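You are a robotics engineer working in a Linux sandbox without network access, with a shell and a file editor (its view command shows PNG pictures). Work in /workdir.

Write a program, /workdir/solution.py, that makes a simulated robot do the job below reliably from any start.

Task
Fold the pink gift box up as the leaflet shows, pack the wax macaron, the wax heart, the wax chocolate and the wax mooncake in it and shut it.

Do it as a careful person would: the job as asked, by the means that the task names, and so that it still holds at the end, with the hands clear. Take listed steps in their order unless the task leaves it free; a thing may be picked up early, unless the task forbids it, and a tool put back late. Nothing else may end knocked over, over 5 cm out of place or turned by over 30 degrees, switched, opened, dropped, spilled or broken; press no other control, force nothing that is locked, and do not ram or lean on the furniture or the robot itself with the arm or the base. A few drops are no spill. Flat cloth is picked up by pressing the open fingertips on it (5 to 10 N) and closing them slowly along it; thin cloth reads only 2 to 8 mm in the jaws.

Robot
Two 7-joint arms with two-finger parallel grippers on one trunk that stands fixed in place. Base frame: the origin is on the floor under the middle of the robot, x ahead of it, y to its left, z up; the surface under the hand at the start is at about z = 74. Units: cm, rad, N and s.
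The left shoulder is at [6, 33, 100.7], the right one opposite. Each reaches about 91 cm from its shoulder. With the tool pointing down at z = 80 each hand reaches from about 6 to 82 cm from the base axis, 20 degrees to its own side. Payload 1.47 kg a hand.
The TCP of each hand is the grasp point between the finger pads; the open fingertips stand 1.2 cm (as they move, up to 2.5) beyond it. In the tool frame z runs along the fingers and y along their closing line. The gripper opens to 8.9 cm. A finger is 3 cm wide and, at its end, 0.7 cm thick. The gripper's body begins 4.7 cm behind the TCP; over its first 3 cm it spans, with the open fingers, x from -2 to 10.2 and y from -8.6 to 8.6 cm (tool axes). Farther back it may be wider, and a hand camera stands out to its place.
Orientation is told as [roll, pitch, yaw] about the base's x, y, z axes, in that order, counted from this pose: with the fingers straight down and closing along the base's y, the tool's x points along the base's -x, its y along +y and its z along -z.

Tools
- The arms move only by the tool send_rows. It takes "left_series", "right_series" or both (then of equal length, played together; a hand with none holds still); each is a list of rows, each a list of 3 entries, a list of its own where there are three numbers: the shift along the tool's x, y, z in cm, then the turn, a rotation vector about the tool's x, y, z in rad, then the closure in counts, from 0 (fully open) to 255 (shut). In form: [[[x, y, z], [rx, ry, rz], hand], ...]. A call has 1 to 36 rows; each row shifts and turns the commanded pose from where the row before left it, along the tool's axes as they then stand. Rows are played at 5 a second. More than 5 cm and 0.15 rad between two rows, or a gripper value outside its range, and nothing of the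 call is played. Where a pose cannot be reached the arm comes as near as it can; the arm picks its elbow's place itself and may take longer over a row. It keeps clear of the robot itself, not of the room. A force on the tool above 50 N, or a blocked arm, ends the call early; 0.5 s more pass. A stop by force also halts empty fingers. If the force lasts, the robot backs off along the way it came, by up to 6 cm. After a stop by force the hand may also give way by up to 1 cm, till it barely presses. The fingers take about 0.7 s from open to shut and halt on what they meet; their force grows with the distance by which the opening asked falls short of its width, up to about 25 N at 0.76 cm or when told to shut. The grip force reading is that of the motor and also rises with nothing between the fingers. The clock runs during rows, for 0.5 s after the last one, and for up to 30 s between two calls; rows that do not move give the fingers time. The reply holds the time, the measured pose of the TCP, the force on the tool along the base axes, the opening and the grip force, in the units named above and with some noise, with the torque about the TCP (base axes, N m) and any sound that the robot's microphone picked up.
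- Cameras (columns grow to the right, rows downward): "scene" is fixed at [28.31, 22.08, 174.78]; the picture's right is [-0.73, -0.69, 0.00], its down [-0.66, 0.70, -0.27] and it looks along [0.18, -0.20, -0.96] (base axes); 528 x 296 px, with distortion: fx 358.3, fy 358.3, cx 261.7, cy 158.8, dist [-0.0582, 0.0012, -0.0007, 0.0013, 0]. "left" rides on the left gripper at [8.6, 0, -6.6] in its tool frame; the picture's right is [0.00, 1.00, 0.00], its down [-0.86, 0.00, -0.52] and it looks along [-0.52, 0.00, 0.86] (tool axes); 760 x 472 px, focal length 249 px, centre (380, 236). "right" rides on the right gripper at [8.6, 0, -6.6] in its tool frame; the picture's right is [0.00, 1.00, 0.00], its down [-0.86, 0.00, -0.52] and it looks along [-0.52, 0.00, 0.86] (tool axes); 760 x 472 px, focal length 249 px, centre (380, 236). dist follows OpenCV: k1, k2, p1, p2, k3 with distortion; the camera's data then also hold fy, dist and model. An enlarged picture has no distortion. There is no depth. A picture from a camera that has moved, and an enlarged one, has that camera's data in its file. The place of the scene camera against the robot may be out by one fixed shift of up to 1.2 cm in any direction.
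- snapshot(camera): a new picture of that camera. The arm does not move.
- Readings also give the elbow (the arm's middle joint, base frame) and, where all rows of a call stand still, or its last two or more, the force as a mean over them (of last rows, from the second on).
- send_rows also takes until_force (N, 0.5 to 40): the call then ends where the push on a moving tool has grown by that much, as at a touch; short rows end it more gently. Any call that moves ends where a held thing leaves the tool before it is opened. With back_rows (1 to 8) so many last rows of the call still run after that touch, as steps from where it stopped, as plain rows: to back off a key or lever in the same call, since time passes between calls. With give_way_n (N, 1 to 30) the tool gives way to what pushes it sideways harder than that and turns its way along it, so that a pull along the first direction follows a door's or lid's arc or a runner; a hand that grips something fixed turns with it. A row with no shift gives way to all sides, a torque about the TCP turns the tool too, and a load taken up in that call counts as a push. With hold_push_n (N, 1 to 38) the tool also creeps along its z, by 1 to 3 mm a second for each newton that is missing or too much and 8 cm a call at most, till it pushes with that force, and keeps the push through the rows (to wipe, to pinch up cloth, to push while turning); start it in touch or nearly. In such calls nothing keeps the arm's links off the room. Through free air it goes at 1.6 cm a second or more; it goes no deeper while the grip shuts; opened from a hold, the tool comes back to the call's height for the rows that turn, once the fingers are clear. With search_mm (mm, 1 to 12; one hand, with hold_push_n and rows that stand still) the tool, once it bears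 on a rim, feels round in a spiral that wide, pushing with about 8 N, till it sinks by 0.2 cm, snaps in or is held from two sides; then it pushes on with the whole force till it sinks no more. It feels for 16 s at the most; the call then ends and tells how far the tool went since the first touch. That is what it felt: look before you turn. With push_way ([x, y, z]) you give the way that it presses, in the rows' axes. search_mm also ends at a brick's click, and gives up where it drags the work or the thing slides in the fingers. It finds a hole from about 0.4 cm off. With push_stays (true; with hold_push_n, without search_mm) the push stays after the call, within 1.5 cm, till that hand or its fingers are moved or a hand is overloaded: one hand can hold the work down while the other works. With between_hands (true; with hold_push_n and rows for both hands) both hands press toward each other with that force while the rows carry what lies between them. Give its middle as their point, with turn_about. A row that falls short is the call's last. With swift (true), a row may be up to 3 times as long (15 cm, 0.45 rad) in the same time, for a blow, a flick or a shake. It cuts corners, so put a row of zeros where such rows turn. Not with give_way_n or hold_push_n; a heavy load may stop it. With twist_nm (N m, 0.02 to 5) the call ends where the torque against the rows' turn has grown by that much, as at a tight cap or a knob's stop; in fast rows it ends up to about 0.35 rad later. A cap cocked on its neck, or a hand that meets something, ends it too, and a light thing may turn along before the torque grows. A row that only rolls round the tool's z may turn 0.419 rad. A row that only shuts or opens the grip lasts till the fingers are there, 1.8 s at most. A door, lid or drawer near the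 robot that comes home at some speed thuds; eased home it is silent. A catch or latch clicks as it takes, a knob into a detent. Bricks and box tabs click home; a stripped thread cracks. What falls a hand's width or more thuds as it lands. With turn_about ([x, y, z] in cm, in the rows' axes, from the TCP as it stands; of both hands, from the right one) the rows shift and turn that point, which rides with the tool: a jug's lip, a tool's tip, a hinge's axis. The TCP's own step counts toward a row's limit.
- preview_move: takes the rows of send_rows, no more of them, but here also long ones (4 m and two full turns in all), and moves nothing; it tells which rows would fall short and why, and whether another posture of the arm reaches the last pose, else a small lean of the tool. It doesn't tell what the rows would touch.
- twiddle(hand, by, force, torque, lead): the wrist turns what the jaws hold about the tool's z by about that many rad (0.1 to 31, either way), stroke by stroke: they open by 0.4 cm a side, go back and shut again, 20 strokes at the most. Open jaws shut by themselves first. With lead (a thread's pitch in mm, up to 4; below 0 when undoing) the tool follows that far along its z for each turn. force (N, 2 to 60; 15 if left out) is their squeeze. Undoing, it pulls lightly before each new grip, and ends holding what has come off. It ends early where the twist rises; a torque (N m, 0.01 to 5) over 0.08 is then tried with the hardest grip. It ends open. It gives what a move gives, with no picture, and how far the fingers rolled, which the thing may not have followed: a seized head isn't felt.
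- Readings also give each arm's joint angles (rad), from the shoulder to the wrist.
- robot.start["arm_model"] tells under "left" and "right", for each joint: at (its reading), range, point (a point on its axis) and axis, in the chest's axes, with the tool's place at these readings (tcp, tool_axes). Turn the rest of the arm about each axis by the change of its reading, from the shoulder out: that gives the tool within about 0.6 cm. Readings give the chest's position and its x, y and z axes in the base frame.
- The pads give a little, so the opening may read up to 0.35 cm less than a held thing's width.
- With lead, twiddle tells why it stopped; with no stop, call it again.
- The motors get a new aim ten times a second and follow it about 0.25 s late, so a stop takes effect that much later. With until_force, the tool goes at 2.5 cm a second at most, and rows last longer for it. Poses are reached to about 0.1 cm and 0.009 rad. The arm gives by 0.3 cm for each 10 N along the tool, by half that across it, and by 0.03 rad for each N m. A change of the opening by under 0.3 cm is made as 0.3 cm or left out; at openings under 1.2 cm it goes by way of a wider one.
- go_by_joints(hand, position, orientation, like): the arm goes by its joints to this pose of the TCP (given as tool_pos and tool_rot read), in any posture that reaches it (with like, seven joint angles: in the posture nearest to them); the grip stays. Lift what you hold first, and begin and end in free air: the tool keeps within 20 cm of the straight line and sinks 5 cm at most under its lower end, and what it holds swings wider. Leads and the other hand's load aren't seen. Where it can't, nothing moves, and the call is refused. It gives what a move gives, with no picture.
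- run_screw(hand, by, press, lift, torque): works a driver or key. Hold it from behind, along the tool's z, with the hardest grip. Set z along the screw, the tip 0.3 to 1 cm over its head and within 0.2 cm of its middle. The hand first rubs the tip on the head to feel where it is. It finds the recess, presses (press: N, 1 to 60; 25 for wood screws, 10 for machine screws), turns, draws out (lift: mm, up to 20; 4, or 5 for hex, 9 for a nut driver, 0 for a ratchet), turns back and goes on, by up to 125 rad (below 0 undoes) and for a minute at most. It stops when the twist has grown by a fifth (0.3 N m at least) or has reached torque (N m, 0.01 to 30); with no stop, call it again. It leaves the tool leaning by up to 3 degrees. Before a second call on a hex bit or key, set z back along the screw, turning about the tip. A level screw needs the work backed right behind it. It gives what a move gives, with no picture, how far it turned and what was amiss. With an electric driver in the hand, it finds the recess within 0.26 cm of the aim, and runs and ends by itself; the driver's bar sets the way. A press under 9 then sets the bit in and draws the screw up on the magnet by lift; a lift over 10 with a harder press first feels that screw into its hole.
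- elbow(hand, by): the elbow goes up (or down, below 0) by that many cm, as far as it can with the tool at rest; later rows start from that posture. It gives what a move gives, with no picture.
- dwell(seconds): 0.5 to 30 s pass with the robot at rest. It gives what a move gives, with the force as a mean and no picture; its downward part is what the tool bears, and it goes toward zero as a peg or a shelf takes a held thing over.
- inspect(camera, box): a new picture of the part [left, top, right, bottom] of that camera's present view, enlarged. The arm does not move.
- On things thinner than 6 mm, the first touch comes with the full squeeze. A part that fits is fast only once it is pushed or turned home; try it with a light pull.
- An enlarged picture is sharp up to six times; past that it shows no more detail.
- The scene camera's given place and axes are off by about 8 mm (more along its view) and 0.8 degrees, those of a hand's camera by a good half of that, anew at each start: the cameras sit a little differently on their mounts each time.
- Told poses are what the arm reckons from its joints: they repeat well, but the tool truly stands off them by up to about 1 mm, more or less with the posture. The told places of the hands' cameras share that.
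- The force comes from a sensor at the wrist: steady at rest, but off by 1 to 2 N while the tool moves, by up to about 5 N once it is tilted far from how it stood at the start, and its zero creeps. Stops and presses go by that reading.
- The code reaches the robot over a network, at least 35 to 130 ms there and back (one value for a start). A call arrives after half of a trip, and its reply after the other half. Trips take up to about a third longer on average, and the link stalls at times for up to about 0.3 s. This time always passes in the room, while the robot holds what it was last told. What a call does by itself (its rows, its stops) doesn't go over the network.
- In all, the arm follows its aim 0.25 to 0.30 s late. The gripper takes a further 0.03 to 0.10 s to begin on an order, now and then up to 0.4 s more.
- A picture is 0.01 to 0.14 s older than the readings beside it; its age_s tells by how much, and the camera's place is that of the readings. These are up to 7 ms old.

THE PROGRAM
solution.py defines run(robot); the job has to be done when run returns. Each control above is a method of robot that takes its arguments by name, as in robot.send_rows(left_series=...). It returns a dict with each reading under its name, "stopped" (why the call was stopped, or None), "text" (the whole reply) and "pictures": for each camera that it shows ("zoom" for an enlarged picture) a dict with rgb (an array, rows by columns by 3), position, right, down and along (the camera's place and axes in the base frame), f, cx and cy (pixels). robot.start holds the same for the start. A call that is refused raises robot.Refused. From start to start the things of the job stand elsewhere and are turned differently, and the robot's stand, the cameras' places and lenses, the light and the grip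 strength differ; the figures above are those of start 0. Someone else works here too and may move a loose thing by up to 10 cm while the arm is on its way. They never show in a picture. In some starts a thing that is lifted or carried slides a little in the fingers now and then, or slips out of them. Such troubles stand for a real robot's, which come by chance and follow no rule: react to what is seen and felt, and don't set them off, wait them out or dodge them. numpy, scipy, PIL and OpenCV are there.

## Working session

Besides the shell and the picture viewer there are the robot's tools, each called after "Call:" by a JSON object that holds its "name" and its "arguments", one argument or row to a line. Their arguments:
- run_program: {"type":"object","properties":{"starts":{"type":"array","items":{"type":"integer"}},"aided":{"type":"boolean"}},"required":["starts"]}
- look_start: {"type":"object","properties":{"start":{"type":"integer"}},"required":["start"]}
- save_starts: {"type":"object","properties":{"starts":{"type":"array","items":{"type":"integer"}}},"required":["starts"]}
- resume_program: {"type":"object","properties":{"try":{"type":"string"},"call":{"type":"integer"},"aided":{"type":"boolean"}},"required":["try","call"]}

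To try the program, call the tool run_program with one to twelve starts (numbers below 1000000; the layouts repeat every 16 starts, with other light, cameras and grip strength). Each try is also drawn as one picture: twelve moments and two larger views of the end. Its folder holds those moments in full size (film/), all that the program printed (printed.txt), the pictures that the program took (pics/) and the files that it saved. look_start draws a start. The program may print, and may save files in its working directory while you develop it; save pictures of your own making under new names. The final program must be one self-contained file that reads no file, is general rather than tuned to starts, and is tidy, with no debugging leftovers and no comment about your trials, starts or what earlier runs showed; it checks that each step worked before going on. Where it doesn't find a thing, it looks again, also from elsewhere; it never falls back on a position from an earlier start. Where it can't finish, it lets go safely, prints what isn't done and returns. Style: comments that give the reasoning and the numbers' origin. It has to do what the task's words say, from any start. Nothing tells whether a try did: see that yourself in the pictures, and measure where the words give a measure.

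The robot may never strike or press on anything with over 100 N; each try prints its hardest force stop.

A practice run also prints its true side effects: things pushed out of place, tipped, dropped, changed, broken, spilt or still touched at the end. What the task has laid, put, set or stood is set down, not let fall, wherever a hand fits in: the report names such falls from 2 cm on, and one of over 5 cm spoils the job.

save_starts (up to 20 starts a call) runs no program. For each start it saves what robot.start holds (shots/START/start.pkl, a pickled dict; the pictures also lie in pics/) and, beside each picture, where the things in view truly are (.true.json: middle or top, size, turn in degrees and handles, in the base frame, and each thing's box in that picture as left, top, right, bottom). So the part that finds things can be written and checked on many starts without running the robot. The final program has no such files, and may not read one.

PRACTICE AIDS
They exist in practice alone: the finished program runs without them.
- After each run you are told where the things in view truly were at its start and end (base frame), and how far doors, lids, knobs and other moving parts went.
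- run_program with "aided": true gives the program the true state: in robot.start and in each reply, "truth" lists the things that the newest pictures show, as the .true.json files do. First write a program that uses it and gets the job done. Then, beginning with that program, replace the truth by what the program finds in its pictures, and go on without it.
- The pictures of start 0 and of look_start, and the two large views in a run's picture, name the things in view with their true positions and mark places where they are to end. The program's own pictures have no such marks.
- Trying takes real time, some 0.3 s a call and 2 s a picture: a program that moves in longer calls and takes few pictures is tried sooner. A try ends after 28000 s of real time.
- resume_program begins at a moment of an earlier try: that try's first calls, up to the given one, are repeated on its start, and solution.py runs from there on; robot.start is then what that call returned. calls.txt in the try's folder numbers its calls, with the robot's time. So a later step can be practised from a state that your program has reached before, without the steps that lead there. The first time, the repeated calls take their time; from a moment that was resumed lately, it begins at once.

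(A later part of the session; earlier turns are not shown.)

```bash
cd /workdir; cat src/e_arm.py src/i_job.py
```

```text
# ---------------------------------------------------------------------------- the arms

OPEN = 8.89  # the opening at 0 counts; it falls evenly to nothing at 255
DOWN = np.diag([-1.0, 1.0, -1.0])  # the tool's axes at zero roll, pitch and yaw
WRIST = 17.4  # from the shut fingertips back to the wrist's bend
REACH = 69.0  # level distance from the shoulder up to which the wrist still works freely
STIFFNESS = 20.0  # N for each cm by which a hand is held off its commanded pose


def beyond(width):
    """How far the fingertips stand beyond the TCP; they swing on an arc as they close."""
    return np.interp(width, [0, 1.9, 4.4, 6.7, OPEN], [2.43, 2.51, 2.38, 1.94, 1.24])


class Hand:
    """One arm, steered by a point on its fingertips that is given in the box frame.

    A pose is (TCP, tool axes, opening) in the base frame; `pose` holds the commanded one.
    """

    def __init__(self, rig, name, side):
        self.rig, self.name, self.side = rig, name, side
        self.shoulder = vec(6, 33 * side, 100.7)
        self.camera = Camera()
        self.pad = np.zeros(3)  # steer the pad on this side; if zero, the middle between them
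        self.zero = np.zeros(3)
        self.push = 0
        self.pose = *self.measured, self.read("width")

    def read(self, key):
        return self.rig.reading[f"{self.name}_{key}"]

    @property
    def measured(self):
        axes = Rotation.from_euler("xyz", self.read("tool_rot")).as_matrix() @ DOWN
        return vec(*self.read("tool_pos")), axes

    def sync(self):
        """Take the measured pose as the commanded one, as the robot does after a stop."""
        self.pose = *self.measured, self.pose[2]

    def steered(self, place, axes, width):
        side = np.sign(axes[:, 1] @ self.rig.box.axes @ self.pad)
        return place + axes @ vec(0, side * width / 2, beyond(width))

    @property
    def tip(self):
        """Where the steered point is."""
        return self.rig.box.from_world(self.steered(*self.measured, self.pose[2]))

    @property
    def goal(self):
        """Where the steered point is told to be."""
        return self.rig.box.from_world(self.steered(*self.pose))

    @property
    def force(self):
        mean = self.rig.reading.get(self.name + "_mean force", self.read("contact_force"))
        return vec(*mean) @ self.rig.box.axes - self.zero

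    def tare(self):
        self.zero = self.zero + self.force

    def at(self, point, axes=None, width=None):
        """The pose that brings the steered point there; axes and opening stay unless given."""
        axes = self.pose[1] if axes is None else self.rig.box.axes @ axes
        width = self.pose[2] if width is None else width
        return self.rig.box.to_world(point) - self.steered(0, axes, width), axes, width

    def go(self, *poses, **options):
        return self.rig.move({self: poses}, **options)

    def to(self, point, axes=None, width=None, **options):
        return self.go(self.at(point, axes, width), **options)

    def by(self, shift, **options):
        return self.to(self.goal + shift, **options)

    def along(self, points, **options):
        return self.go(*map(self.at, points), **options)

    def grip(self, width):
        """Open or shut the fingers where they are, and return the opening that results."""
        self.go(*[(*self.pose[:2], width)] * 4)
        return self.read("width")

    def outward(self, place):
        return heading(place[:2] - self.shoulder[:2])

    def stretch(self, place):
        return norm(place[:2] - self.shoulder[:2])

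    def reaching(self, point):
        """Tool axes that point down at a point, leant back as far as its distance asks for."""
        place = self.rig.box.to_world(point)
        lean = np.clip((self.stretch(place) - REACH) / WRIST, 0, 0.6)
        return aim(lean * level(self.outward(place) - self.rig.box["yaw"]) - Z, -X)

    def posture(self, place, axes):
        """Joint angles for a pose with the arm in one upright plane, clear of the room's walls.

        Found by damped least squares on the robot's own arm model, its third joint held at 0.
        """
        model, chest = self.rig.arm_model[self.name], vec(*self.rig.reading["chest position"])

        def forward(angles):
            turned, shift, points, ways = np.eye(3), np.zeros(3), [], []
            changes = angles - model["at"]
            for point, axis, change in zip(chest + model["point"], model["axis"], changes):
                points.append(turned @ point + shift)
                ways.append(turned @ axis)
                step = turn(axis, np.degrees(change))
                shift, turned = shift + turned @ (point - step @ point), turned @ step
            tool = turned @ np.transpose(model["tool_axes"])
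            return turned @ (chest + model["tcp"]) + shift, tool, np.array(points), np.array(ways)

        # The first and last joints count the other way round in the left arm.
        twist = wrap(heading(axes[:, 0]) - self.outward(place))
        angles = vec(-self.side * np.radians(self.outward(place)), 0.3, 0, 1.9, 0, 0.95,
                     self.side * np.radians(twist))
        free = [0, 1, 3, 4, 5, 6]
        for _ in range(60):
            tcp, tool, points, ways = forward(angles)
            miss = np.r_[(place - tcp) / 30, Rotation.from_matrix(axes @ tool.T).as_rotvec()]
            if norm(miss) < 1e-3:
                break
            slopes = np.vstack([np.cross(ways, tcp - points).T / 30, ways.T])[:, free]
            step = slopes.T @ np.linalg.solve(slopes @ slopes.T + 1e-3 * np.eye(6), miss)
            angles[free] += step * min(1, 0.2 / abs(step).max())
        return np.clip(np.radians(wrap(np.degrees(angles))), -3.05, 3.05)

    def rise(self, height):
        if self.rig.holder is self:
            self.rig.holder = None
        if self.goal[2] < height - 0.5:
            self.by(Z * (height - self.goal[2]), step=4.5)

    def swing(self, pose):
        """Go through free air by the joints, which also brings a drifted elbow back."""
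        place, axes, width = pose
        turns = Rotation.from_matrix(axes @ DOWN).as_euler("xyz")
        self.rig.call("go_by_joints", hand=self.name, position=place.tolist(),
                      orientation=turns.tolist(), like=self.posture(place, axes).tolist())
        self.pose = place, axes, self.pose[2]
        if abs(width - self.pose[2]) > 0.05:
            self.go(pose)

    def travel(self, point, axes, width=0.0):
        """Rise, then swing to a pose that is well above everything."""
        self.pad = np.zeros(3)
        self.rise(min(point[2], 12))
        self.swing(self.at(point, axes, width))

    def press(self, point, axes, push):
        """Come down on a point with shut fingers, and hold the box there with that push."""
        self.pad = np.zeros(3)
        self.to(point + 1.6 * Z, axes, 0.0)
        self.tare()
        self.to(point - Z, step=0.25, until_force=3)
        self.push = push
        self.bear_down()
        self.rig.holder = self

    def bear_down(self):
        for _ in range(7):
            if abs(self.force[2] - self.push) < 1.5 and norm(self.force[:2]) < 2:
                return
            self.go(self.trimmed(limit=0.5))
        if self.force[2] < self.push / 2:
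            raise Trouble("the hand found nothing to press on")

    def trimmed(self, against=0, limit=0.3):
        """The pose that restores the push and leaves just that sideways force on the hand."""
        miss = self.force - against - self.push * Z
        return self.at(self.goal + np.clip(miss / (1.15 * STIFFNESS), -limit, limit))

    def rows(self, poses, step):
        """Cut straight moves through the poses into steps that one row may make."""
        cut, (place, axes, _) = [], self.pose
        for goal, goal_axes, width in poses:
            turning = Rotation.from_matrix(axes.T @ goal_axes).as_rotvec()
            count = int(max(norm(goal - place) / step, norm(turning) / 0.135) + 1 - 1e-6) or 1
            cut += [(place + (goal - place) * share,
                     axes @ Rotation.from_rotvec(turning * share).as_matrix(), width)
                    for share in np.arange(1, count + 1) / count]
            place, axes = goal, goal_axes
        return cut

    def row(self, pose):
        """The row that takes the commanded pose on to this one."""
        (place, axes, _), self.pose = self.pose, pose
        return [(axes.T @ (pose[0] - place)).tolist(),
                Rotation.from_matrix(axes.T @ pose[1]).as_rotvec().tolist(),
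                float(np.clip(255 * (1 - pose[2] / OPEN), 0, 255))]


class Rig:
    """Both arms and the box that they work on."""

    def __init__(self, robot):
        self.robot, self.reading, self.arm_model = robot, robot.start, robot.start["arm_model"]
        self.box = Box(55, 0, 180)  # in front of the robot, until the pictures tell better
        self.hands = self.left, self.right = Hand(self, "left", 1), Hand(self, "right", -1)
        self.holder = None  # the hand that presses the box on the table
        self.carrier = None  # the hand that holds a sweet
        self.clicked = False  # the microphone has heard the tabs go home

    def call(self, tool, **arguments):
        held_at = self.holder and self.holder.steered(*self.holder.measured, 0)
        try:
            self.reading = getattr(self.robot, tool)(**arguments)
        except self.robot.Refused as refusal:
            raise Trouble(f"the robot refused a move ({refusal})") from None
        self.clicked |= "click" in self.reading["text"]
        if self.holder:  # the card sticks to the fingers better than to the table
            shift = self.holder.steered(*self.holder.measured, 0) - held_at
            self.box["x"], self.box["y"] = (self.box.origin + shift)[:2]
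        return self.reading["stopped"] or ""

    def wait(self, seconds):
        self.call("dwell", seconds=seconds)

    def picture(self, hand):
        return Picture(self.robot.snapshot(camera=hand.name)["pictures"][hand.name], hand.camera)

    def move(self, paths, step=3.0, restarts=4, **options):
        """Move hands together through their poses. Tells whether a touch ended the move."""
        paths = {hand: hand.rows(poses, step) for hand, poses in paths.items()}
        count = max(map(len, paths.values()))
        paths = {hand: path + path[-1:] * (count - len(path)) for hand, path in paths.items()}
        for first in range(0, count, 36):
            series = {hand.name + "_series": [hand.row(pose) for pose in path[first:first + 36]]
                      for hand, path in paths.items()}
            stopped = self.call("send_rows", **series, **options)
            if not stopped and "out of reach" not in self.reading["text"]:
                continue
            short = max(norm(hand.measured[0] - hand.pose[0]) for hand in paths)
            for hand in self.hands if stopped else paths:
                hand.sync()
            if "as much as was asked" in stopped:
                return True
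            if "left the tool" in stopped and not self.carrier and restarts:
                # Card that springs off an open finger ends a call too; the rest is still due.
                row = re.search(r"row (\d+)", stopped)
                rest = min(first + (int(row[1]) if row else 36), count) - 1
                paths = {hand: path[rest:] for hand, path in paths.items()}
                if self.holder and self.holder not in paths:
                    self.holder.bear_down()  # a stop takes the push off both hands
                return self.move(paths, step, restarts - 1, **options)
            if stopped or short > 1:
                raise Trouble(stopped or "a pose was out of reach")
        return False


# ---------------------------------------------------------------------------- the job

# The floor plan of the flat blank with the fingers that work round it.
FOLDING_ROOM = np.array([(u, v, 0) for u, v in mirrored(
    [(3, -17.8), (8.3, -15.3), (12.6, -10.8), (14.6, -4), (14.6, 5), (12.6, 10), (11.3, 20),
     (6.4, 24.8)])])
FAR_ROOM = np.array([(-17.5, -6, 0), (-17.5, 8, 0)])  # for the knuckles beyond the far side
# Two rows that keep 0.6 cm or more from where the wings and the flap come down.
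SLOTS = {"macaron": vec(-3.2, 3.0, 0), "heart": vec(3.2, 3.0, 0),
         "chocolate": vec(-3.0, -1.9, 0), "mooncake": vec(3.2, -1.7, 0)}


def choose_places(bench):
    """Where the box is to stand for the sides, for the front wall and for the lid."""
    table, options = bench.table, []
    for x, y in product(np.arange(44, 56, 0.25), (1.5, 0, -2, -4)):
        place, inset = Box(x, y, 180), x - table.edge
        # The near side is lifted from the table or from beyond its edge, but not from the
        # edge itself; and the base's middle has to be well on the table.
        cost = 20 * max(5 - inset, 0) + 20 * max(min(inset - 9.6, 14.2 - inset), 0)
        cost += 10 * max(bench.right.stretch(place.to_world(vec(-15, 1, 0))) - REACH, 0)
        room = table.covered(place.to_world(np.vstack([FOLDING_ROOM, FAR_ROOM])))
        cost += 0.3 * np.sum(room * (table.clutter > 1.5))
        cost += 3 * sum(table.read(room, sweet.outline).any() for sweet in bench.sweets.values())
        cost += (y < 0) + (inset < 9) + 0.03 * abs(x - 50)
        options.append((cost, x, y))
    _, x, y = min(options)
    firm = max(x, table.edge + 9.3)  # the whole tray on the table, to bear the press on its wall
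    # Farther to the right, the arm that reaches round the lid would come near the room's wall.
    return Box(x, y, 180), Box(firm, y, 180), Box(firm, max(y, 1), 180)


def lid_room(bench, place):
    """Where no sweet may lie once the lid is up, since the left hand then packs them all."""
    points = bench.table.points
    u, v = np.moveaxis((points - place.origin[:2]) @ place.axes[:2, :2], -1, 0)
    beyond_reach = np.linalg.norm(points - bench.left.shoulder[:2], axis=2) > REACH + 4.5
    return (v > 0) | ((abs(u) < 14.6) & (v > -7.8)) | ((abs(u) < 1.2) & (v > -16)) | beyond_reach


def clear_for_folding(bench, place):
    bench.settle(place, bench.table.covered(place.to_world(FOLDING_ROOM)) > 0)


def clear_for_lid(bench, place):
    if bench.box["lid"] < 30:  # once it is coming down, it covers the wall to pull the tray by
        bench.settle(place, lid_room(bench, place))


def pack(bench):
    for name, slot in SLOTS.items():
        if not bench.sweets[name].packed:
            bench.carry(name, slot=slot)


def each(creases, top):
    """Scans of single creases over all the angles at which they may stand."""
    return [((crease,), [(angle,) for angle in range(-8, top, 4)]) for crease in creases]


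def at_least(creases, angle):
    return lambda bench: min(bench.box[crease] for crease in creases) > angle


SIDES, WINGS = [end + " side" for end in ENDS], [end + " wing" for end in ENDS]
EARS = [f"{end} {wall} ear" for end in ENDS for wall in ("back", "front")]
# Panels that hang together are scanned together, over the shapes that they may be left in.
SIDE_SCANS = [((f"{end} side", f"{end} back ear", f"{end} front ear"),
               [(angle, 0, 0) for angle in range(0, 36, 4)]
               + [(angle, ear, ear) for angle in range(36, 100, 4) for ear in (-6, -16, -26)])
              for end in ENDS]
FRONT_SCAN = (("front wall", "wall top", "inner wall"),
              [(angle, 0, 0) for angle in range(0, 31, 5)]
              + list(product(range(35, 71, 5), (15, 35, 55), (0, 20, 40, 60))) + [(90, 90, 90)])
BACK_SCAN = (("back wall", "lid"), list(product(range(0, 67, 6), range(-6, 37, 6))))
LID_SCAN = (("back wall", "lid", "flap"),
            [(np.interp(angle, [0, 40, 93], [42, 60, 87]), angle,
              np.interp(angle, [0, 60, 93], [38, 50, 86])) for angle in range(0, 94, 3)])

# Each step: its words, what is cleared first and for which of the box's places, the work,
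# the creases to measure afterwards, and the check on what the pictures then show.
Step = namedtuple("Step", "words clear place work scans done")
STEPS = [
    Step("lay the blank ready", clear_for_folding, 0, Bench.calibrate, (), lambda bench: True),
    Step("fold the sides up", clear_for_folding, 0, fold_sides, SIDE_SCANS,
         at_least(SIDES, 66)),
    Step("fold the ears in", clear_for_folding, 1, fold_ears, each(SIDES + EARS, 100),
         at_least(EARS, 60)),
    Step("raise the front wall", clear_for_folding, 1, raise_front, [FRONT_SCAN],
         at_least(["front wall"], 35)),
    Step("roll it over", clear_for_folding, 1, roll_front, [FRONT_SCAN],
         at_least(["front wall"], 82)),
    Step("raise the back wall", clear_for_lid, 2, raise_back_wall, [BACK_SCAN],
         at_least(["back wall"], 30)),
    Step("fold the wings and the flap in", clear_for_lid, 2, fold_lid_edges,
         [BACK_SCAN] + each(WINGS + ["flap"], 120),
         lambda bench: at_least(WINGS, 86)(bench) and bench.box["flap"] > 25),
    Step("pack the sweets", clear_for_lid, 2, pack, (),
         lambda bench: all(sweet.packed for sweet in bench.sweets.values())),
    Step("shut the lid", clear_for_lid, 2, shut_lid, [LID_SCAN],
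         lambda bench: bench.box["back wall"] + bench.box["lid"] > 172),
]


def let_go(bench):
    """Set down what is carried, loosen the jaws and draw both hands back along their fingers."""
    if bench.carrier and bench.carrier.read("width") > 2:
        bench.lower_load()
    bench.carrier = None
    if bench.holder:
        bench.holder.rise(bench.holder.goal[2] + 2.5)
    for hand in bench.hands:
        if hand.read("width") > 0.1:
            hand.grip(min(hand.read("width") + 1.5, OPEN))
    for hand in bench.hands:
        if hand.goal[2] < 16:
            hand.by(-6 * hand.pose[1][:, 2] @ bench.box.axes, step=1.5)


def do(bench, step, places):
    """Do a step until the pictures show that it has worked."""
    for _ in range(4):
        try:
            step.clear(bench, places[step.place])
            step.work(bench)
            worked = True
        except Trouble as trouble:
            print("Trying again, since", trouble)
            let_go(bench)
            worked = False
        bench.stand_by(step.scans)
        if worked and step.done(bench):
            return
    raise Trouble("it did not work in four tries")


def run(robot):
    bench, due = Bench(robot), list(STEPS)
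    try:
        bench.survey()
        places = choose_places(bench)
        bench.stand_by()
        while due:
            do(bench, due[0], places)
            due.pop(0)
        print("The box is folded, packed and shut.")
    except Trouble as trouble:
        print(f"Stopped, since {trouble}. Not done: {'; '.join(step.words for step in due)}.")
        with suppress(Trouble):
            let_go(bench)
    for hand in bench.hands:
        with suppress(Trouble):
            bench.step_aside(hand)
```

```bash
cd /workdir; cat src/g_fold.py
```

```text
# ---------------------------------------------------------------------------- folding

# A crease springs back to about 0.6 of the angle at which it has been held for 15 s (to 0.5
# without the wait), so every panel is folded well past where it is to stand.
SETTING_TIME = 15
ENDS = {"far": -1, "near": 1}


class Arc:
    """Points about a crease of the base, in the upright plane through the middle of its panel."""

    def __init__(self, crease, out, length):
        self.crease, self.out, self.length = crease, out, length

    def __call__(self, more, angle, rise=0.0):
        """That much farther from the crease than the panel's edge is, and that much higher."""
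        return self.crease + (self.length + more) * self.radial(angle) + rise * Z

    def radial(self, angle):
        return self.out * cos(angle) + Z * sin(angle)


def hold_base(bench, hand):
    """Press the base on the table with the hand leant far away, to leave the other its room."""
    point, lean = (vec(0, -1, 1.1), -33) if hand.side > 0 else (vec(0, 2.5, 1.1), 36)
    axes = leaning(0, lean, -hand.side * Y)
    hand.travel(point + vec(0, -4 * hand.side, 11), axes)
    bench.refine([hand])
    hand.press(point, axes, 20)


def drag_up(bench, hand, arc, camera, push, stride, roll):
    """Carry a flat panel's cut edge up on the pad by friction. Returns the angle reached.

    No finger gets under 0.3 cm of card, but a pad that presses on the cut edge, toward the
    crease, takes it along. The push is kept up by feel along the arc. With `roll`, one corner
    of the pad takes the edge, and the hand then rolls so that the other comes down behind it.
    """
    holder, out = bench.holder, arc.out
    upright = turn(Z, roll / 4) @ leaning(*5 * out[:2], camera)
    hand.to(arc(0.6, 0, 2.5), upright, 4.4)
    hand.tare()
    hand.to(arc(0.6, 0, -0.15), step=0.5)
    hand.to(arc(-0.5, 0, -0.15), step=0.25)
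    gripping, reached = False, 0
    for _ in range(40):
        tip = hand.tip - arc.crease
        angle = heading((tip @ out, tip[2]))
        radial, force = arc.radial(angle), hand.force
        if (gripping and reached > 3 and force @ radial < 1.5) or tip @ radial < arc.length - 1.5:
            break  # the edge has slid off the pad
        reached = angle
        if angle > 40:
            break
        lack = push * (1 if angle < 25 else 0.9) - force @ radial
        inward = np.clip(lack / 13, -0.2, 0.4)
        if gripping and lack < 2.5:
            step, inward = stride, inward + stride ** 2 / arc.length
        else:  # first take the fingertip's weight off the table
            step = 0 if gripping else 0.05 * np.clip(force[2] - 2, -2, 4)
            gripping |= lack < 1.2 and force[2] < 4.5
        rolled = turn(out, roll * np.clip(angle / 12, 0, 1)) @ upright
        corner = 1.4 * (hand.pose[1][:, 0] @ bench.box.axes - rolled[:, 0])  # it is to stay put
        goal = hand.goal + arc.radial(angle + 90) * step - radial * inward + corner
        # The table's friction bears 4 N of the push, and the holding hand the rest.
        borne = -out * max(0, min(push, force @ out + 3) - 4)
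        bench.move({hand: [hand.at(goal, rolled)], holder: [holder.trimmed(borne)]}, step=0.7)
    away = [arc(0.1, 0.9 * reached, 0.1), arc(0.8, 0.7 * reached, 0.3), arc(0.8, 0, 1.5)]
    bench.move({hand: list(map(hand.at, away)), holder: [holder.trimmed()]}, step=0.7)
    return reached


def lift_edge(bench, hand, arc, camera, push, stride, roll=0):
    """Raise a panel that lies flat, and end with the pad's face behind its edge."""
    hand.pad = out = arc.out
    # An edge that slips off early stays a little raised, which gives the next pass a better hold.
    if not any(drag_up(bench, hand, arc, camera, push, stride, roll) > 36 for _ in range(4)):
        raise Trouble("the edge does not come up")
    hand.to(arc(0.7, 0, 1), leaning(*12 * out[:2], camera))
    hand.to(arc(0.4, 0, 0.2), step=0.7)
    touched, stride = False, min(arc.length / 4, 2.2)
    for _ in range(30):
        tip, felt = hand.tip - arc.crease, hand.force @ out
        lost = felt < 0.7 if touched else tip @ out < 0.7 * arc.length
        if lost or tip[2] > 0.55 * arc.length - 1.1:
            break
        touched |= felt > 2
        inward = np.clip((0.65 * push - felt) / 15 + 0.12 * stride * touched, 0, 0.5 * stride)
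        hand.by(0.28 * stride * touched * Z - inward * out)


def fold_sides(bench):
    """Leaflet step 2: both sides up."""
    box, hand = bench.box, bench.right
    hold_base(bench, bench.left)
    for end, sign in ENDS.items():
        if box[end + " side"] > 66:
            continue
        hand.pad = np.zeros(3)
        hand.along([vec(0, 12, 12), vec(12 * sign, 3, 10)])
        bench.refine([hand])
        arc = Arc(vec(7.65 * sign, 1, 0), sign * X, 3.95)
        if box[end + " side"] < 35:
            lift_edge(bench, hand, arc, Y, 10, 0.4)
            hand.along([arc(0, 75, -0.8), arc(0, 90, -0.8), arc(0, 60, -0.8), arc(0.3, 35, -0.3),
                        arc(0.3, 20, 3)], step=0.8)
        # An open finger curls under a push on its back, so the rest is done with shut ones,
        # whose middle is 0.55 cm from their back.
        arc.crease = arc.crease + 0.55 * arc.out
        hand.pad = np.zeros(3)
        hand.to(arc(0.3, 20, 3), leaning(0, 0, Y), 0.0)
        # The ears meet the flat walls at 135 degrees; the side follows the finger to about 143.
        hand.along([arc(0.2, 20)] + [arc(0, angle, -0.7) for angle in range(36, 91, 6)]
                   + [arc(-0.7, angle, 0.15 - 0.15 * cos(angle)) for angle in (100, 112, 123, 135)])
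        hand.along([arc(-0.7, angle, 0.28) for angle in (142, 149, 156)], step=0.25)
        bench.wait(SETTING_TIME)
        hand.along([arc(-0.75, angle, 0.2) for angle in (140, 125, 110, 95, 85)]
                   + [arc(-0.35, 75, -0.3), arc(0.65, 60, -0.3), arc(0.65, 60, 4)])
        box[end + " side"], box[end + " back ear"], box[end + " front ear"] = 85, -16, -16


def fold_ears(bench):
    """Leaflet step 3: all four ears in, each swept round by the hand on its own side."""
    box = bench.box
    for hand, wall in ((bench.right, "back"), (bench.left, "front")):
        way = -hand.side
        due = [end for end in ENDS if box[f"{end} {wall} ear"] < 60]
        if not due:
            continue
        hand.travel(vec(0, 13 * way, 12), leaning(0, 0, way * Y))
        hold_base(bench, bench.other(hand))
        for end in due:
            sign = ENDS[end]

            def behind(angle, gap=0.0, height=0.65):
                """Where the shut fingers touch the ear's back, 3.6 cm from its crease."""
                along = vec(-sign * sin(angle), way * cos(angle), 0)
                back = vec(sign * cos(angle), way * sin(angle), 0)
                bulk = max(abs(back) @ [0.55, 1.55, 0], abs(back) @ [1.25, 0.75, 0])  # pad or rib
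                crease = vec(7.65 * sign, 5.6 * way, height)
                return crease + 3.6 * along + (bulk + HALF + gap) * back

            # The ear was bent outward while its side was folded, by up to 28 degrees.
            gap = max(2.1, 0.7 - 4.5 * sin(box[f"{end} {wall} ear"]))
            hand.to(behind(0, gap, 7))
            bench.refine([hand])
            hand.along([behind(0, gap, 7), behind(0, gap)]
                       + [behind(angle) for angle in (*range(0, 91, 10), 100, 114, 128, 142, 156)])
            # Below 80 degrees, an ear would sit on the rising wall and block it.
            bench.wait(SETTING_TIME / 3)
            hand.along([behind(angle) for angle in np.linspace(156, 60, 8)]
                       + [behind(60, 0.5), behind(60, 0.5, 7), vec(0, 13 * way, 12)])
            box[f"{end} {wall} ear"] = 84
        bench.other(hand).rise(12)


def on_inner_wall(angle, reach):
    """A point on the back of the inner wall, turned that far over the upright front wall."""
    top = min(angle, 90)
    crease = vec(0, -5.9 + 0.7 * sin(top), 4.05 + 0.7 * cos(top))
    return crease + reach * vec(0, sin(angle), cos(angle)) + HALF * vec(0, -cos(angle), sin(angle))


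def raise_front(bench):
    """Leaflet step 4: the front wall up."""
    hand, arc = bench.left, Arc(-5.9 * Y, -Y, 8.3)
    hand.travel(vec(0, -14, 10), leaning(0, 0, -X))
    hold_base(bench, bench.right)
    bench.refine([hand])
    # Its three panels curl as they rise, which would tilt the edge off the pad's tip.
    lift_edge(bench, hand, arc, -X, 6.5, 1.2, roll=-15)
    hand.along([arc(0, angle, -1) + 0.25 * min(1, 3 - angle / 30) * Y
                for angle in range(38, 91, 4)])
    # The same pad starts the two upper creases, which the jaws alone could not.
    hand.to(hand.goal, width=2.8)
    hand.along([on_inner_wall(angle, 2.9) for angle in (10, 20, 30, 40, 50, 60, 45, 30, 15)]
               + [vec(0, -8, 7.3), vec(0, -13.5, 10.3)])
    bench.box["front wall"], bench.box["wall top"] = 47, 17


def roll_front(bench):
    """Leaflet step 5: the front wall rolled over the ears, and its tabs into their slots."""
    box, hand = bench.box, bench.left
    hand.travel(vec(0, -12, 12), leaning(0, 0, -Y))
    hold_base(bench, bench.right)
    # Sides that lean out lift the ears' corners into the wall top's way, so set them upright.
    # The finger's rib, which begins 0.9 cm over its tip, does the pushing.
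    for sign in ENDS.values():
        beside = [vec(11.3 * sign, -2, 10), vec(11.3 * sign, -2, 2)]
        hand.along(beside)
        hand.to(vec(8.55 * sign, -2, 2), step=0.5)
        hand.along(beside[::-1], step=1.5)
    box["far side"] = box["near side"] = 85
    hand.to(vec(0, -14, 11), leaning(0, 0, -X))
    bench.refine([hand])
    # The inner finger brings the wall up again. Then the outer one keeps it upright, while
    # the inner one rolls the rest over it.
    arc = Arc(-5.9 * Y, -Y, 7.0)
    hand.pad = Y
    hand.to(arc(2.5, 40, 2), leaning(0, -48, -X), 2.5)
    hand.along([arc(2, 33), arc(0, 40), arc(0, 55), arc(0, 70)])
    hand.to(vec(0, -6, 6.8), width=5.0, step=1)
    for angle in (30, 45, 60, 75, 90, 105, 120, 130, 140):
        point = on_inner_wall(angle, 3)
        jaws = point - vec(0, -6.1, min(2.2, point[2]))
        lean, width = (48, 5.0) if angle <= 60 else (heading(jaws[1:]), norm(jaws))
        hand.to(point, leaning(0, -lean, -X), width)
        # The finger lags by up to 0.3 cm here. Against a block it would bend the wrong crease.
        if angle <= 120 and hand.tip[2] > point[2] + 0.55:
            raise Trouble("the wall top does not close over the ears")
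    seat_tabs(bench)


def seat_tabs(bench):
    """Squeeze the hanging inner wall against the front wall, and press its tabs home."""
    box, hand = bench.box, bench.left
    # Pushed on its face, the inner wall would jam with its tabs on the base. Pushed on its
    # lower edge, just over the base, it lifts the wall top and carries them to their slots.
    for z in (1.35, 0.9, 0.45):
        hand.to(vec(0, -3.5, z), leaning(0, 0, -X), 2.6)
        # The jaws lag by 0.2 cm at most. More means that the edge has slid up the pad, where
        # further squeezing would bend the wall out of shape.
        if hand.read("width") > 3.05:
            hand.to(vec(0, -1, 1), width=OPEN)
            raise Trouble("the inner wall is wedged between the jaws")
    for v in np.linspace(-3.9, -5.6, 5):
        hand.to(vec(0, v, 0.45), width=v + 6.1)
    # The tabs drag on the base with about as much force as a weak grip has. Rocking the jaws
    # eases them on, until they are over their slots and the layers lie 0.95 cm thick.
    hand.pad = np.zeros(3)
    for _ in range(8):
        if hand.read("width") < 1.02:
            break
        for lean in (5, 0):
            hand.to(vec(0, -5.75, 0.6), leaning(0, lean, -X), 0.0)
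    if hand.read("width") > 1.2:
        hand.to(vec(0, -6, 1), width=OPEN)
        raise Trouble("the tabs did not reach their slots")
    for width in (1.25, 1.6, 2.4):
        hand.to(vec(0, -5.5, 0.45), width=width)
    hand.by(5.5 * Z)
    box["front wall"] = box["wall top"] = box["inner wall"] = 90
    for end in ENDS:
        box[end + " side"] = box[end + " front ear"] = 89
    press_ridge(bench)
    if not bench.clicked:
        raise Trouble("the tabs did not click home")


def press_ridge(bench):
    """Press the wall top level, which drives the tabs in. Level, it is 4.15 cm high."""
    hand, holder = bench.left, bench.holder
    hand.press(vec(0, -5.55, 4.2), leaning(0, 0, -X), 30)
    bench.holder = holder
    height = hand.tip[2]
    hand.by(2 * Z, step=0.4)
    if not 3.7 < height < 4.4:
        raise Trouble("the wall top is not level")
```

```bash
cd /workdir; cat src/f_bench.py
```

```text
# ---------------------------------------------------------------------------- looking, carrying

# Views of the whole table: TCP x, y, z, the camera's heading and the lean, for the left hand.
# The first of a pair shows the near edge and the blank, the second the table's two ends.
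SURVEYS = (((46, 19, 98, 180, 10), (54, 24, 100, -90, 0)),
           ((44, 30, 104, 140, 0), (60, 17, 102, -50, 0)))
LEANS = (0, 12, -12, 24, -24, 34, -34)  # a leaning hand reaches farther


def gripper_outline(width):
    """The gripper's lowest corners and, last, the wrist: from the fingertips, in tool axes."""
    half, tcp = width / 2, -beyond(width)
    knuckle = 5.1 + 0.39 * width
    rings = [((-1.55, 0, 1.55), (half + 0.3,), 0), ((-0.75, 0.75), (half + 1.25,), -1),
             ((-1.5, 1.5), (half + 2.5,), tcp - 2.5), ((-1.5, 1.5), (knuckle,), tcp - 4),
             ((-2, 3.7), (0, 2.5, 5.1), tcp - 4.7), ((7, 9, 10.8), (0, 2.2), tcp - 6),
             ((-5.7,), (0, 1.5), tcp - 7.5), ((-5, 5), (3.5,), -WRIST), ((0,), (6,), -WRIST)]
    corners = [(x, s * y, z) for xs, ys, z in rings for x in xs for y in ys for s in (-1, 1)]
    return np.array(corners + [(0, 0, -WRIST)])


class Grasp:
    """A way to take a sweet and to carry it: the camera's heading at both ends, and a lean."""

    def __init__(self, sweet, pick, put, lean):
        self.pick, self.put = pick, put
        # The lean is about the closing line, so both pads come equally low: to 0.35 cm.
        self.leant = aim(vec(sin(lean), 0, -cos(lean)), X)
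        self.low = 0.35 + 1.55 * abs(sin(lean))
        self.aim_at(sweet)

    def aim_at(self, sweet):
        if sweet.name == "chocolate":  # square to its sides
            self.pick += (sweet.yaw - self.pick + 45) % 90 - 45
        self.place = sweet.middle(self.pick)
        self.width = sweet.width(self.pick + 90)
        self.opening = self.width + 1.8

    def pose(self, place, lift, share, width):
        """With the sweet's foot that high over a place, and that share of the turn made."""
        axes = turn(Z, self.pick + share * (self.put - self.pick)) @ self.leant
        return vec(*place, TABLE + self.low + lift) - axes[:, 2] * beyond(self.width), axes, width


class Bench(Rig):
    """What is known of the table and the sweets, and the means to move things about on it."""

    def __init__(self, robot):
        super().__init__(robot)
        self.table, self.sweets = None, {}

    def overview(self, views):
        """Pictures from both hands, in mirrored poses (x, y, z, camera's heading, lean)."""
        pictures = []
        for x, y, z, camera, lean in views:
            for hand in self.hands:
                way = level(hand.side * camera)
                hand.rise(20)
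                axes = aim(way * sin(lean) - Z * cos(lean), way)
                hand.swing((vec(x, hand.side * y, z), axes, 0.0))
            pictures += [self.picture(hand) for hand in self.hands]
        return pictures

    def survey(self):
        """Find the blank and the sweets, and map the table; look again for what is missing."""
        pictures, cameras = [], [hand.camera for hand in self.hands]
        for views in SURVEYS:
            pictures += self.overview(views)
            self.box = Box(55, 0, 180)
            self.box.search(pictures, 20, 48)
            self.box.fit(pictures, reach=1.5)
            self.box.fit(pictures, cameras=cameras)
            support = self.box.fit(pictures, cameras=cameras, reach=0.4)
            self.note_sweets(pictures)
            if support > 0.6 and len(self.sweets) == len(SIZES):
                self.table = Table(pictures, self.box, self.sweets.values())
                return
        missing = [name for name in SIZES if name not in self.sweets] or ["blank"]
        raise Trouble("not found: " + ", ".join(missing))

    def note_sweets(self, pictures):
        """Keep up with the sweets that these pictures show, and tell which they are."""
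        seen = {name: sweet for name in SIZES if (sweet := find_sweet(name, pictures))}
        for sweet in seen.values():
            u, v, _ = self.box.from_world(vec(*sweet.centre, TABLE))
            sweet.packed = abs(u) < 4.6 and -2.9 < v < 4.0  # within the wings and the flap
        self.sweets.update(seen)
        return seen

    def seek(self, name):
        for views in SURVEYS:
            if name in self.note_sweets(self.overview(views)):
                return
        raise Trouble(f"the {name} is nowhere to be seen")

    def look(self, hands, scans=()):
        """Fit the box to new pictures; each scan names creases and the angles to try for them."""
        pictures, box = [self.picture(hand) for hand in hands], self.box
        believed, scanned = dict(box.state), [name for creases, _ in scans for name in creases]
        best, most = None, 0.4  # a wrong fit finds a third of its edges at most
        for case in ("in place", "nudged", "moved"):
            box.state.update(believed)
            if case == "moved":
                box.search(pictures, 12, 24)
            if case != "in place":
                box.fit(pictures, reach=1.5)
            for creases, options in scans:
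                box.scan(pictures, creases, options)
            support = box.fit(pictures, scanned, reach=0.8)
            if support > most:
                best, most = dict(box.state), support + 0.05
            if support > (0.9 if scans and case == "in place" else 0.8):
                break
        box.state.update(best or believed)
        if not best:
            raise Trouble("the box is not to be made out")
        self.note_sweets(pictures)
        return pictures

    def refine(self, hands):
        """Look in the middle of a step, which cannot go on if the box has been moved."""
        origin, yaw = self.box.origin, self.box["yaw"]
        pictures = self.look(hands)
        if norm(self.box.origin - origin) > 2 or abs(wrap(self.box["yaw"] - yaw)) > 10:
            raise Trouble("the box has been moved")
        return pictures

    def stand_by(self, scans=()):
        """Hold both hands over the box, and look at it with both."""
        points = {self.left: vec(0, -8, 12), self.right: vec(0, 12, 12)}
        views = {hand: (point, hand.reaching(point)) for hand, point in points.items()}
        if self.box["back wall"] > 15 and self.box["lid"] < 75:
            # The lid stands up, and each camera sees the face of the wing across from it.
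            views = {self.left: (vec(0, -4, 16), leaning(0, -25, X)),
                     self.right: (vec(0, 17, 22), leaning(0, 0, -X))}
        for hand in sorted(self.hands, key=lambda h: -h.side * h.goal[1]):  # the inner one first
            hand.rise(views[hand][0][2] - 2)
            hand.travel(*views[hand])
        return self.look(self.hands, scans)

    def step_aside(self, hand):
        place = vec(42, 30 * hand.side, TABLE + 26)
        if norm(hand.pose[0] - place) > 1:
            hand.rise(20)
            hand.swing((place, aim(-Z, X), 0.0))

    def other(self, hand):
        return self.left if hand is self.right else self.right

    def calibrate(self):
        """Find how the cameras sit, from close views of the flat blank in two headings each."""
        pictures = self.refine(self.hands)
        self.left.travel(vec(2, -8, 15), leaning(0, 0, -Y))
        self.right.travel(vec(2, 14, 15), leaning(0, 0, Y))
        pictures += self.refine(self.hands)
        for reach in (0.6, 0.3):
            self.box.fit(pictures, cameras=[hand.camera for hand in self.hands], reach=reach)

    # ------------------------------------------------------------------------ sliding the box

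    def slide(self, goal):
        """Push the box along the table with both hands, far apart so that they can turn it.

        The fingertips grip the card only a little better than the table does, so it makes
        about three quarters of their way. With more than 7 N on them it would judder.
        """
        points = {self.left: vec(0, -12 if self.box["front wall"] < 10 else 1, 0),
                  self.right: vec(0, 19, 0)}
        axes = {hand: hand.reaching(point) for hand, point in points.items()}
        self.move({hand: [hand.at(points[hand] + 12 * Z, axes[hand]),
                          hand.at(points[hand] + 3 * Z, axes[hand])] for hand in self.hands})
        for hand in self.hands:
            hand.tare()
            if not hand.to(points[hand] - 0.5 * Z, step=0.4, until_force=3) or hand.tip[2] > 1.5:
                raise Trouble("the fingers did not meet the card")
            points[hand] = hand.goal - 7 / STIFFNESS * Z
        way = max(norm(goal.to_world(p) - self.box.to_world(p)) for p in points.values())
        shares = np.r_[0, np.linspace(0, 1.3 + 0.2 / way, int(1.5 * way) + 3)]
        self.move(self.riding(goal, shares, points, axes))
        gave = {hand: (hand.goal - hand.tip) * [1, 1, 0] for hand in self.hands}
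        self.move({hand: [hand.at(points[hand] + gave[hand])] for hand in self.hands})
        self.move({hand: [hand.at(points[hand] + 10 * Z)] for hand in self.hands})
        self.box.state.update(self.box.toward(goal, 1))

    def riding(self, goal, shares, points, axes):
        """Paths on which hands keep to their points of the box while it goes toward the goal."""
        paths = {hand: [] for hand in points}
        for place in [self.box.toward(goal, share) for share in shares]:
            self.box.state.update(place)
            for hand, path in paths.items():
                path.append(hand.at(points[hand], axes[hand]))
        return paths

    def pinch_front(self, height):
        """Hold the tray by its double front wall, which is 1 cm thick, down to that height."""
        self.left.travel(vec(0, -5.5, 12), leaning(0, 0, -X), 3.0)
        self.refine([self.left])
        self.left.along([vec(0, -5.5, 6), vec(0, -5.5, height)])
        if not 0.6 < self.left.grip(0.0) < 1.4:
            raise Trouble("the front wall is not in the jaws")

    def pull(self, goal):
        """Move the finished tray by its front wall, gripped above the tops of any sweets in it."""
        hand = self.left
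        self.step_aside(self.right)
        self.pinch_front(2.7)
        self.move(self.riding(goal, np.linspace(0, 1, 9), {hand: hand.goal},
                              {hand: leaning(0, 0, -X)}), step=1.0)
        hand.grip(3.0)

    def swept(self, goal, outline):
        """Cells that the outline passes over as the box slides to the goal."""
        places = [Box(**self.box.toward(goal, share)) for share in np.linspace(0, 1, 9)]
        return np.any([self.table.covered(place.to_world(outline)) for place in places], 0)

    def settle(self, goal, barred):
        """Take every loose sweet out of the barred cells and the box's way, then move the box."""
        tray = self.box["front wall"] > 82
        # Only the lifting of the near side needs an exact distance from the table's edge.
        slack = vec(0.7, 1.2, 4) * (1 if self.box["near side"] < 35 else 1.8)
        for _ in range(12):
            off = vec(*(self.box.origin - goal.origin)[:2], wrap(self.box["yaw"] - goal["yaw"]))
            placed = all(abs(off) < slack)
            card = self.box.from_world(self.box.points(BLANK.panel, BLANK.point + BLANK.outward))
            keep_clear = barred if placed else barred | self.swept(goal, card)
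            in_way = [sweet for sweet in self.sweets.values() if not (tray and sweet.packed)
                      and self.table.read(keep_clear, sweet.outline).any()]
            if in_way:
                self.carry(in_way[0].name, barred=keep_clear)
            elif placed:
                return
            else:
                (self.pull if tray else self.slide)(goal)
            self.stand_by()
        raise Trouble("the box could not be brought to a clear place")

    # ------------------------------------------------------------------------ carrying sweets

    def surroundings(self, sweet):
        others = [other for other in self.sweets.values() if other.name != sweet.name]
        return self.table.heights(self.box, others)

    def free_spot(self, hand, sweet, barred):
        """The nearest place outside the barred cells with room for the fingers all round."""
        table, heights = self.table, self.surroundings(sweet)

        def lack(taken, wanted):
            return np.maximum(wanted - distance_transform_edt(~taken) * table.CELL, 0)

        cost = np.linalg.norm(table.points - sweet.centre, axis=2)
        cost += 100 * (lack(barred, 3.3) + lack(~table.on_top, 3) + lack(heights > 0.1, 3.3))
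        cost += 4 * lack(heights > 1, 5.6) + 2 * lack(heights > 6, 9)
        cost += 10 * np.maximum(np.linalg.norm(table.points - hand.shoulder[:2], axis=2) - REACH, 0)
        cost += 5 * np.maximum(abs(table.points[..., 1]) - 38, 0)  # the room's wall is near there
        return table.points[np.unravel_index(cost.argmin(), cost.shape)]

    def route(self, hand, start, end, heights):
        """Places and lifts for a low carry, with 1.2 cm to spare for a sweet that sags."""
        # The sweet and the fingers span 4 cm from the path; the knuckles, 4.5 cm higher, span 8.5.
        beneath, beside = cv2.dilate(heights, disc(4.0)), cv2.dilate(heights, disc(8.5)) - 4.5
        across = unit((end - start)[::-1] * [1, -1] + 1e-6)
        routes = []
        for bulge in (0, -4, 4, -8, 8, -12, 12):
            length = np.hypot(norm(end - start), 2.2 * bulge)
            shares = np.linspace(0, 1, max(3, int(length / 1.5)))[:, None]
            places = start + shares * (end - start) + bulge * np.sin(np.pi * shares) * across
            lifts = np.pad(self.table.read(beneath, places), 1, "edge")
            lifts = np.max([lifts[:-2], lifts[1:-1], lifts[2:]], 0) + 1.2
            cost = 0.05 * length * lifts.mean() + 5 * max(lifts.max() - 5.7, 0)
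            cost += 0.1 * length * np.clip(self.table.read(beside, places) - lifts, 0, 3).mean()
            cost += 20 * (1 - self.table.read(self.table.on_top, places - [1.5, 0]).mean())
            cost += 3 * max(max(map(hand.stretch, places)) - REACH, 0)
            routes.append((cost, places, lifts))
        return min(routes, key=lambda route: route[0])[1:]

    def plan_grasp(self, hand, sweet, spot, put):
        """The grasp with the most room for the gripper from start to end."""
        table, heights = self.table, self.surroundings(sweet)
        places, lifts = self.route(hand, sweet.centre, spot, heights)
        heights[table.points[..., 1] < min(-47, sweet.centre[1] - 8.5)] = 40  # the room's wall
        layers = [(cv2.dilate(heights, disc(0.4)), 10), (cv2.dilate(heights, disc(1.3)), 0.3)]
        tips = np.column_stack([np.vstack([sweet.centre, places, spot]), np.r_[0, lifts, 0.3]])
        shares = np.r_[0, np.linspace(0, 1, len(places)), 1]
        weights = np.r_[1, np.full(len(places), 2 / len(places)), 1]
        # The last joint turns the camera by 160 degrees at most from straight outward.
        outward, oblong = hand.outward(sweet.centre), sweet.name == "chocolate"
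        twists = (wrap(sweet.yaw - outward + np.arange(0, 360, 90)) if oblong
                  else np.arange(-160, 161, 10))
        puts = hand.outward(spot) + np.arange(-150, 151, 15) if put is None else [put]
        options = []
        for pick, put, lean in product(outward + twists[abs(twists) < 161], puts, LEANS):
            if len(puts) > 1 and abs(put - pick) > 100:
                continue
            grasp = Grasp(sweet, pick, put, lean)
            turns = np.exp(1j * np.radians(pick + shares * (put - pick)))[:, None]
            jaws = [gripper_outline(width) for width in (grasp.opening, grasp.width)]
            corners = np.array([jaws[0]] + [jaws[1]] * (len(tips) - 1)) @ grasp.leant.T
            flat = tips[:, :1] + 1j * tips[:, 1:2] + turns * (corners @ [1, 1j, 0])
            over = tips[:, 2:] + grasp.low + corners[..., 2]
            under = np.dstack([flat.real, flat.imag])
            cost = sum(price * weights @ np.clip(table.read(layer, under) - over, 0, 2).sum(1)
                       for layer, price in layers)
            stretch = abs(flat[:, -1] - complex(*hand.shoulder[:2]))
            inward = abs(flat[:, 0] - complex(*hand.shoulder[:2])) - stretch
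            cost += 8 * max(stretch.max() - REACH, 0) + 0.08 * abs(lean) + 0.008 * abs(put - pick)
            # Near the shoulder, a wrist that leans toward it would come straight and lock.
            cost += 3 * max((inward - 1.6 - 0.25 * np.maximum(stretch - 35, 0)).max(), 0)
            cost += 0.004 * abs(pick - outward) + 0.004 * abs(put - hand.outward(spot))
            if oblong:  # it only fits the box, and the fingers with it, along the front wall
                cost += 60 * abs(sin(sweet.yaw + put - pick - self.box["yaw"]))
            else:  # the narrowest way across is the one that does not twist out of the jaws
                cost += 2 * grasp.width
            options.append((cost, grasp))
        return min(options, key=lambda option: option[0])[1]

    def pick_up(self, hand, name, spot, put):
        """Grip a sweet, looking at it twice on the way down. Returns the grasp if that worked."""
        sweet = self.sweets[name]
        grasp = self.plan_grasp(hand, sweet, spot, put)
        hand.pad = np.zeros(3)
        hand.rise(12)
        hand.swing(grasp.pose(grasp.place, 12, 0, grasp.opening))
        for lift in (5, 0):
            if name not in self.note_sweets([self.picture(hand)]):
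                self.seek(name)
                return None
            if norm(self.sweets[name].centre - sweet.centre) > 1.5:
                return None  # it has been moved, so the plan no longer holds
            grasp.aim_at(self.sweets[name])
            on_card = 0.3 * (0 < self.table.read(self.surroundings(sweet), grasp.place) < 1)
            hand.go(grasp.pose(grasp.place, max(lift, 2.6), 0, grasp.opening))
        if hand.go(grasp.pose(grasp.place, on_card, 0, grasp.opening), step=0.6, until_force=5):
            if hand.tip[2] > grasp.low + 0.6:
                return None  # a finger came down on something
        if abs(hand.grip(0.0) - grasp.width) > 1.1:
            hand.grip(grasp.opening)
            return None
        return grasp

    def landing(self, slot):
        """Where to come down for a slot: midway between the front wall and what lies behind."""
        behind = [5.45]  # the back ears
        for sweet in self.sweets.values():
            u, v = ((sweet.outline - self.box.origin[:2]) @ self.box.axes[:2, :2]).T
            if sweet.packed and abs(u.mean() - slot[0]) < 4 and v.mean() > slot[1] + 2:
                behind.append(v.min())
        return vec(slot[0], np.clip((min(behind) - 5.05) / 2, slot[1] - 0.8, slot[1]), 0)

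    def bring(self, hand, name, grasp, spot, slot=None):
        """Carry the gripped sweet and lower it by touch. Tells whether its place was free."""
        places, lifts = self.route(hand, grasp.place, spot, self.surroundings(self.sweets[name]))
        shares = np.linspace(0, 1, len(places))
        hand.go(*[grasp.pose(*stop, 0.0) for stop in zip(places, lifts, shares)], step=1.6)
        if slot is not None:
            self.look([hand])
            if norm(self.box.to_world(slot)[:2] - spot) > 0.9:
                return False
            landing = self.landing(slot)
            spot = self.box.to_world(landing)[:2]
            hand.go(grasp.pose(spot, lifts[-1], 1, 0.0))
        if hand.read("width") < 2:
            raise Trouble(f"the {name} has slipped out")
        hand.go(grasp.pose(spot, -0.3, 1, 0.0), step=0.4, until_force=3)
        if hand.tip[2] > grasp.low + 1.6:
            return False
        if slot is not None:  # just clear of the floor, it may nudge a neighbour aside
            hand.along([hand.goal + 0.2 * Z, hand.goal + 0.2 * Z + slot - landing], step=0.3)
        return True

    def put_down(self, hand, name, grasp, spot, slot):
        """Set the gripped sweet down; where it came from, if its place is taken or has moved."""
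        self.carrier, width, free = hand, hand.read("width"), True
        try:
            free = self.bring(hand, name, grasp, spot, slot)
            if not free:
                grasp.pick, grasp.put, grasp.place, spot = grasp.put, grasp.pick, spot, grasp.place
                self.bring(hand, name, grasp, spot)
        except Trouble:
            if hand.read("width") > 2:  # still held, so the stop was not a slip
                self.lower_load()
        self.carrier = None
        hand.grip(width + 0.8)
        if not free:
            raise Trouble(f"the {name}'s place is not as it was")

    def lower_load(self):
        """Bring a held sweet straight down until it bears on something."""
        self.carrier.by(-Z * self.carrier.goal[2], step=0.4, until_force=3)

    def carry(self, name, barred=None, slot=None):
        """Take a sweet out of the barred cells, or lay it in a slot of the box."""
        for _ in range(7):
            sweet = self.sweets[name]
            if slot is None:
                hand = min(self.hands, key=lambda hand: hand.stretch(sweet.centre))
                spot, put = self.free_spot(hand, sweet, barred), None
            else:  # from the front, the camera away from the lid and the jaws along the wall
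                hand, spot = self.left, self.box.to_world(slot)[:2]
                put = wrap(self.box["yaw"] - 90)
            self.step_aside(self.other(hand))
            grasp = self.pick_up(hand, name, spot, put)
            if not grasp:
                hand.rise(9)
                continue
            self.put_down(hand, name, grasp, spot, slot)
            hand.rise(9)
            if slot is None:
                pictures, within = [self.picture(hand)], 2.5
            else:
                hand.to(vec(slot[0] / 2, 3, 13), leaning(0, 0, -Y), 0.0)  # no wall hides it here
                pictures, within = self.refine([hand]), 1.2
                spot = self.box.to_world(slot)[:2]
            if name not in self.note_sweets(pictures):
                self.seek(name)
            if norm(self.sweets[name].centre - spot) < within:
                return
        raise Trouble(f"the {name} could not be carried to its place")
```

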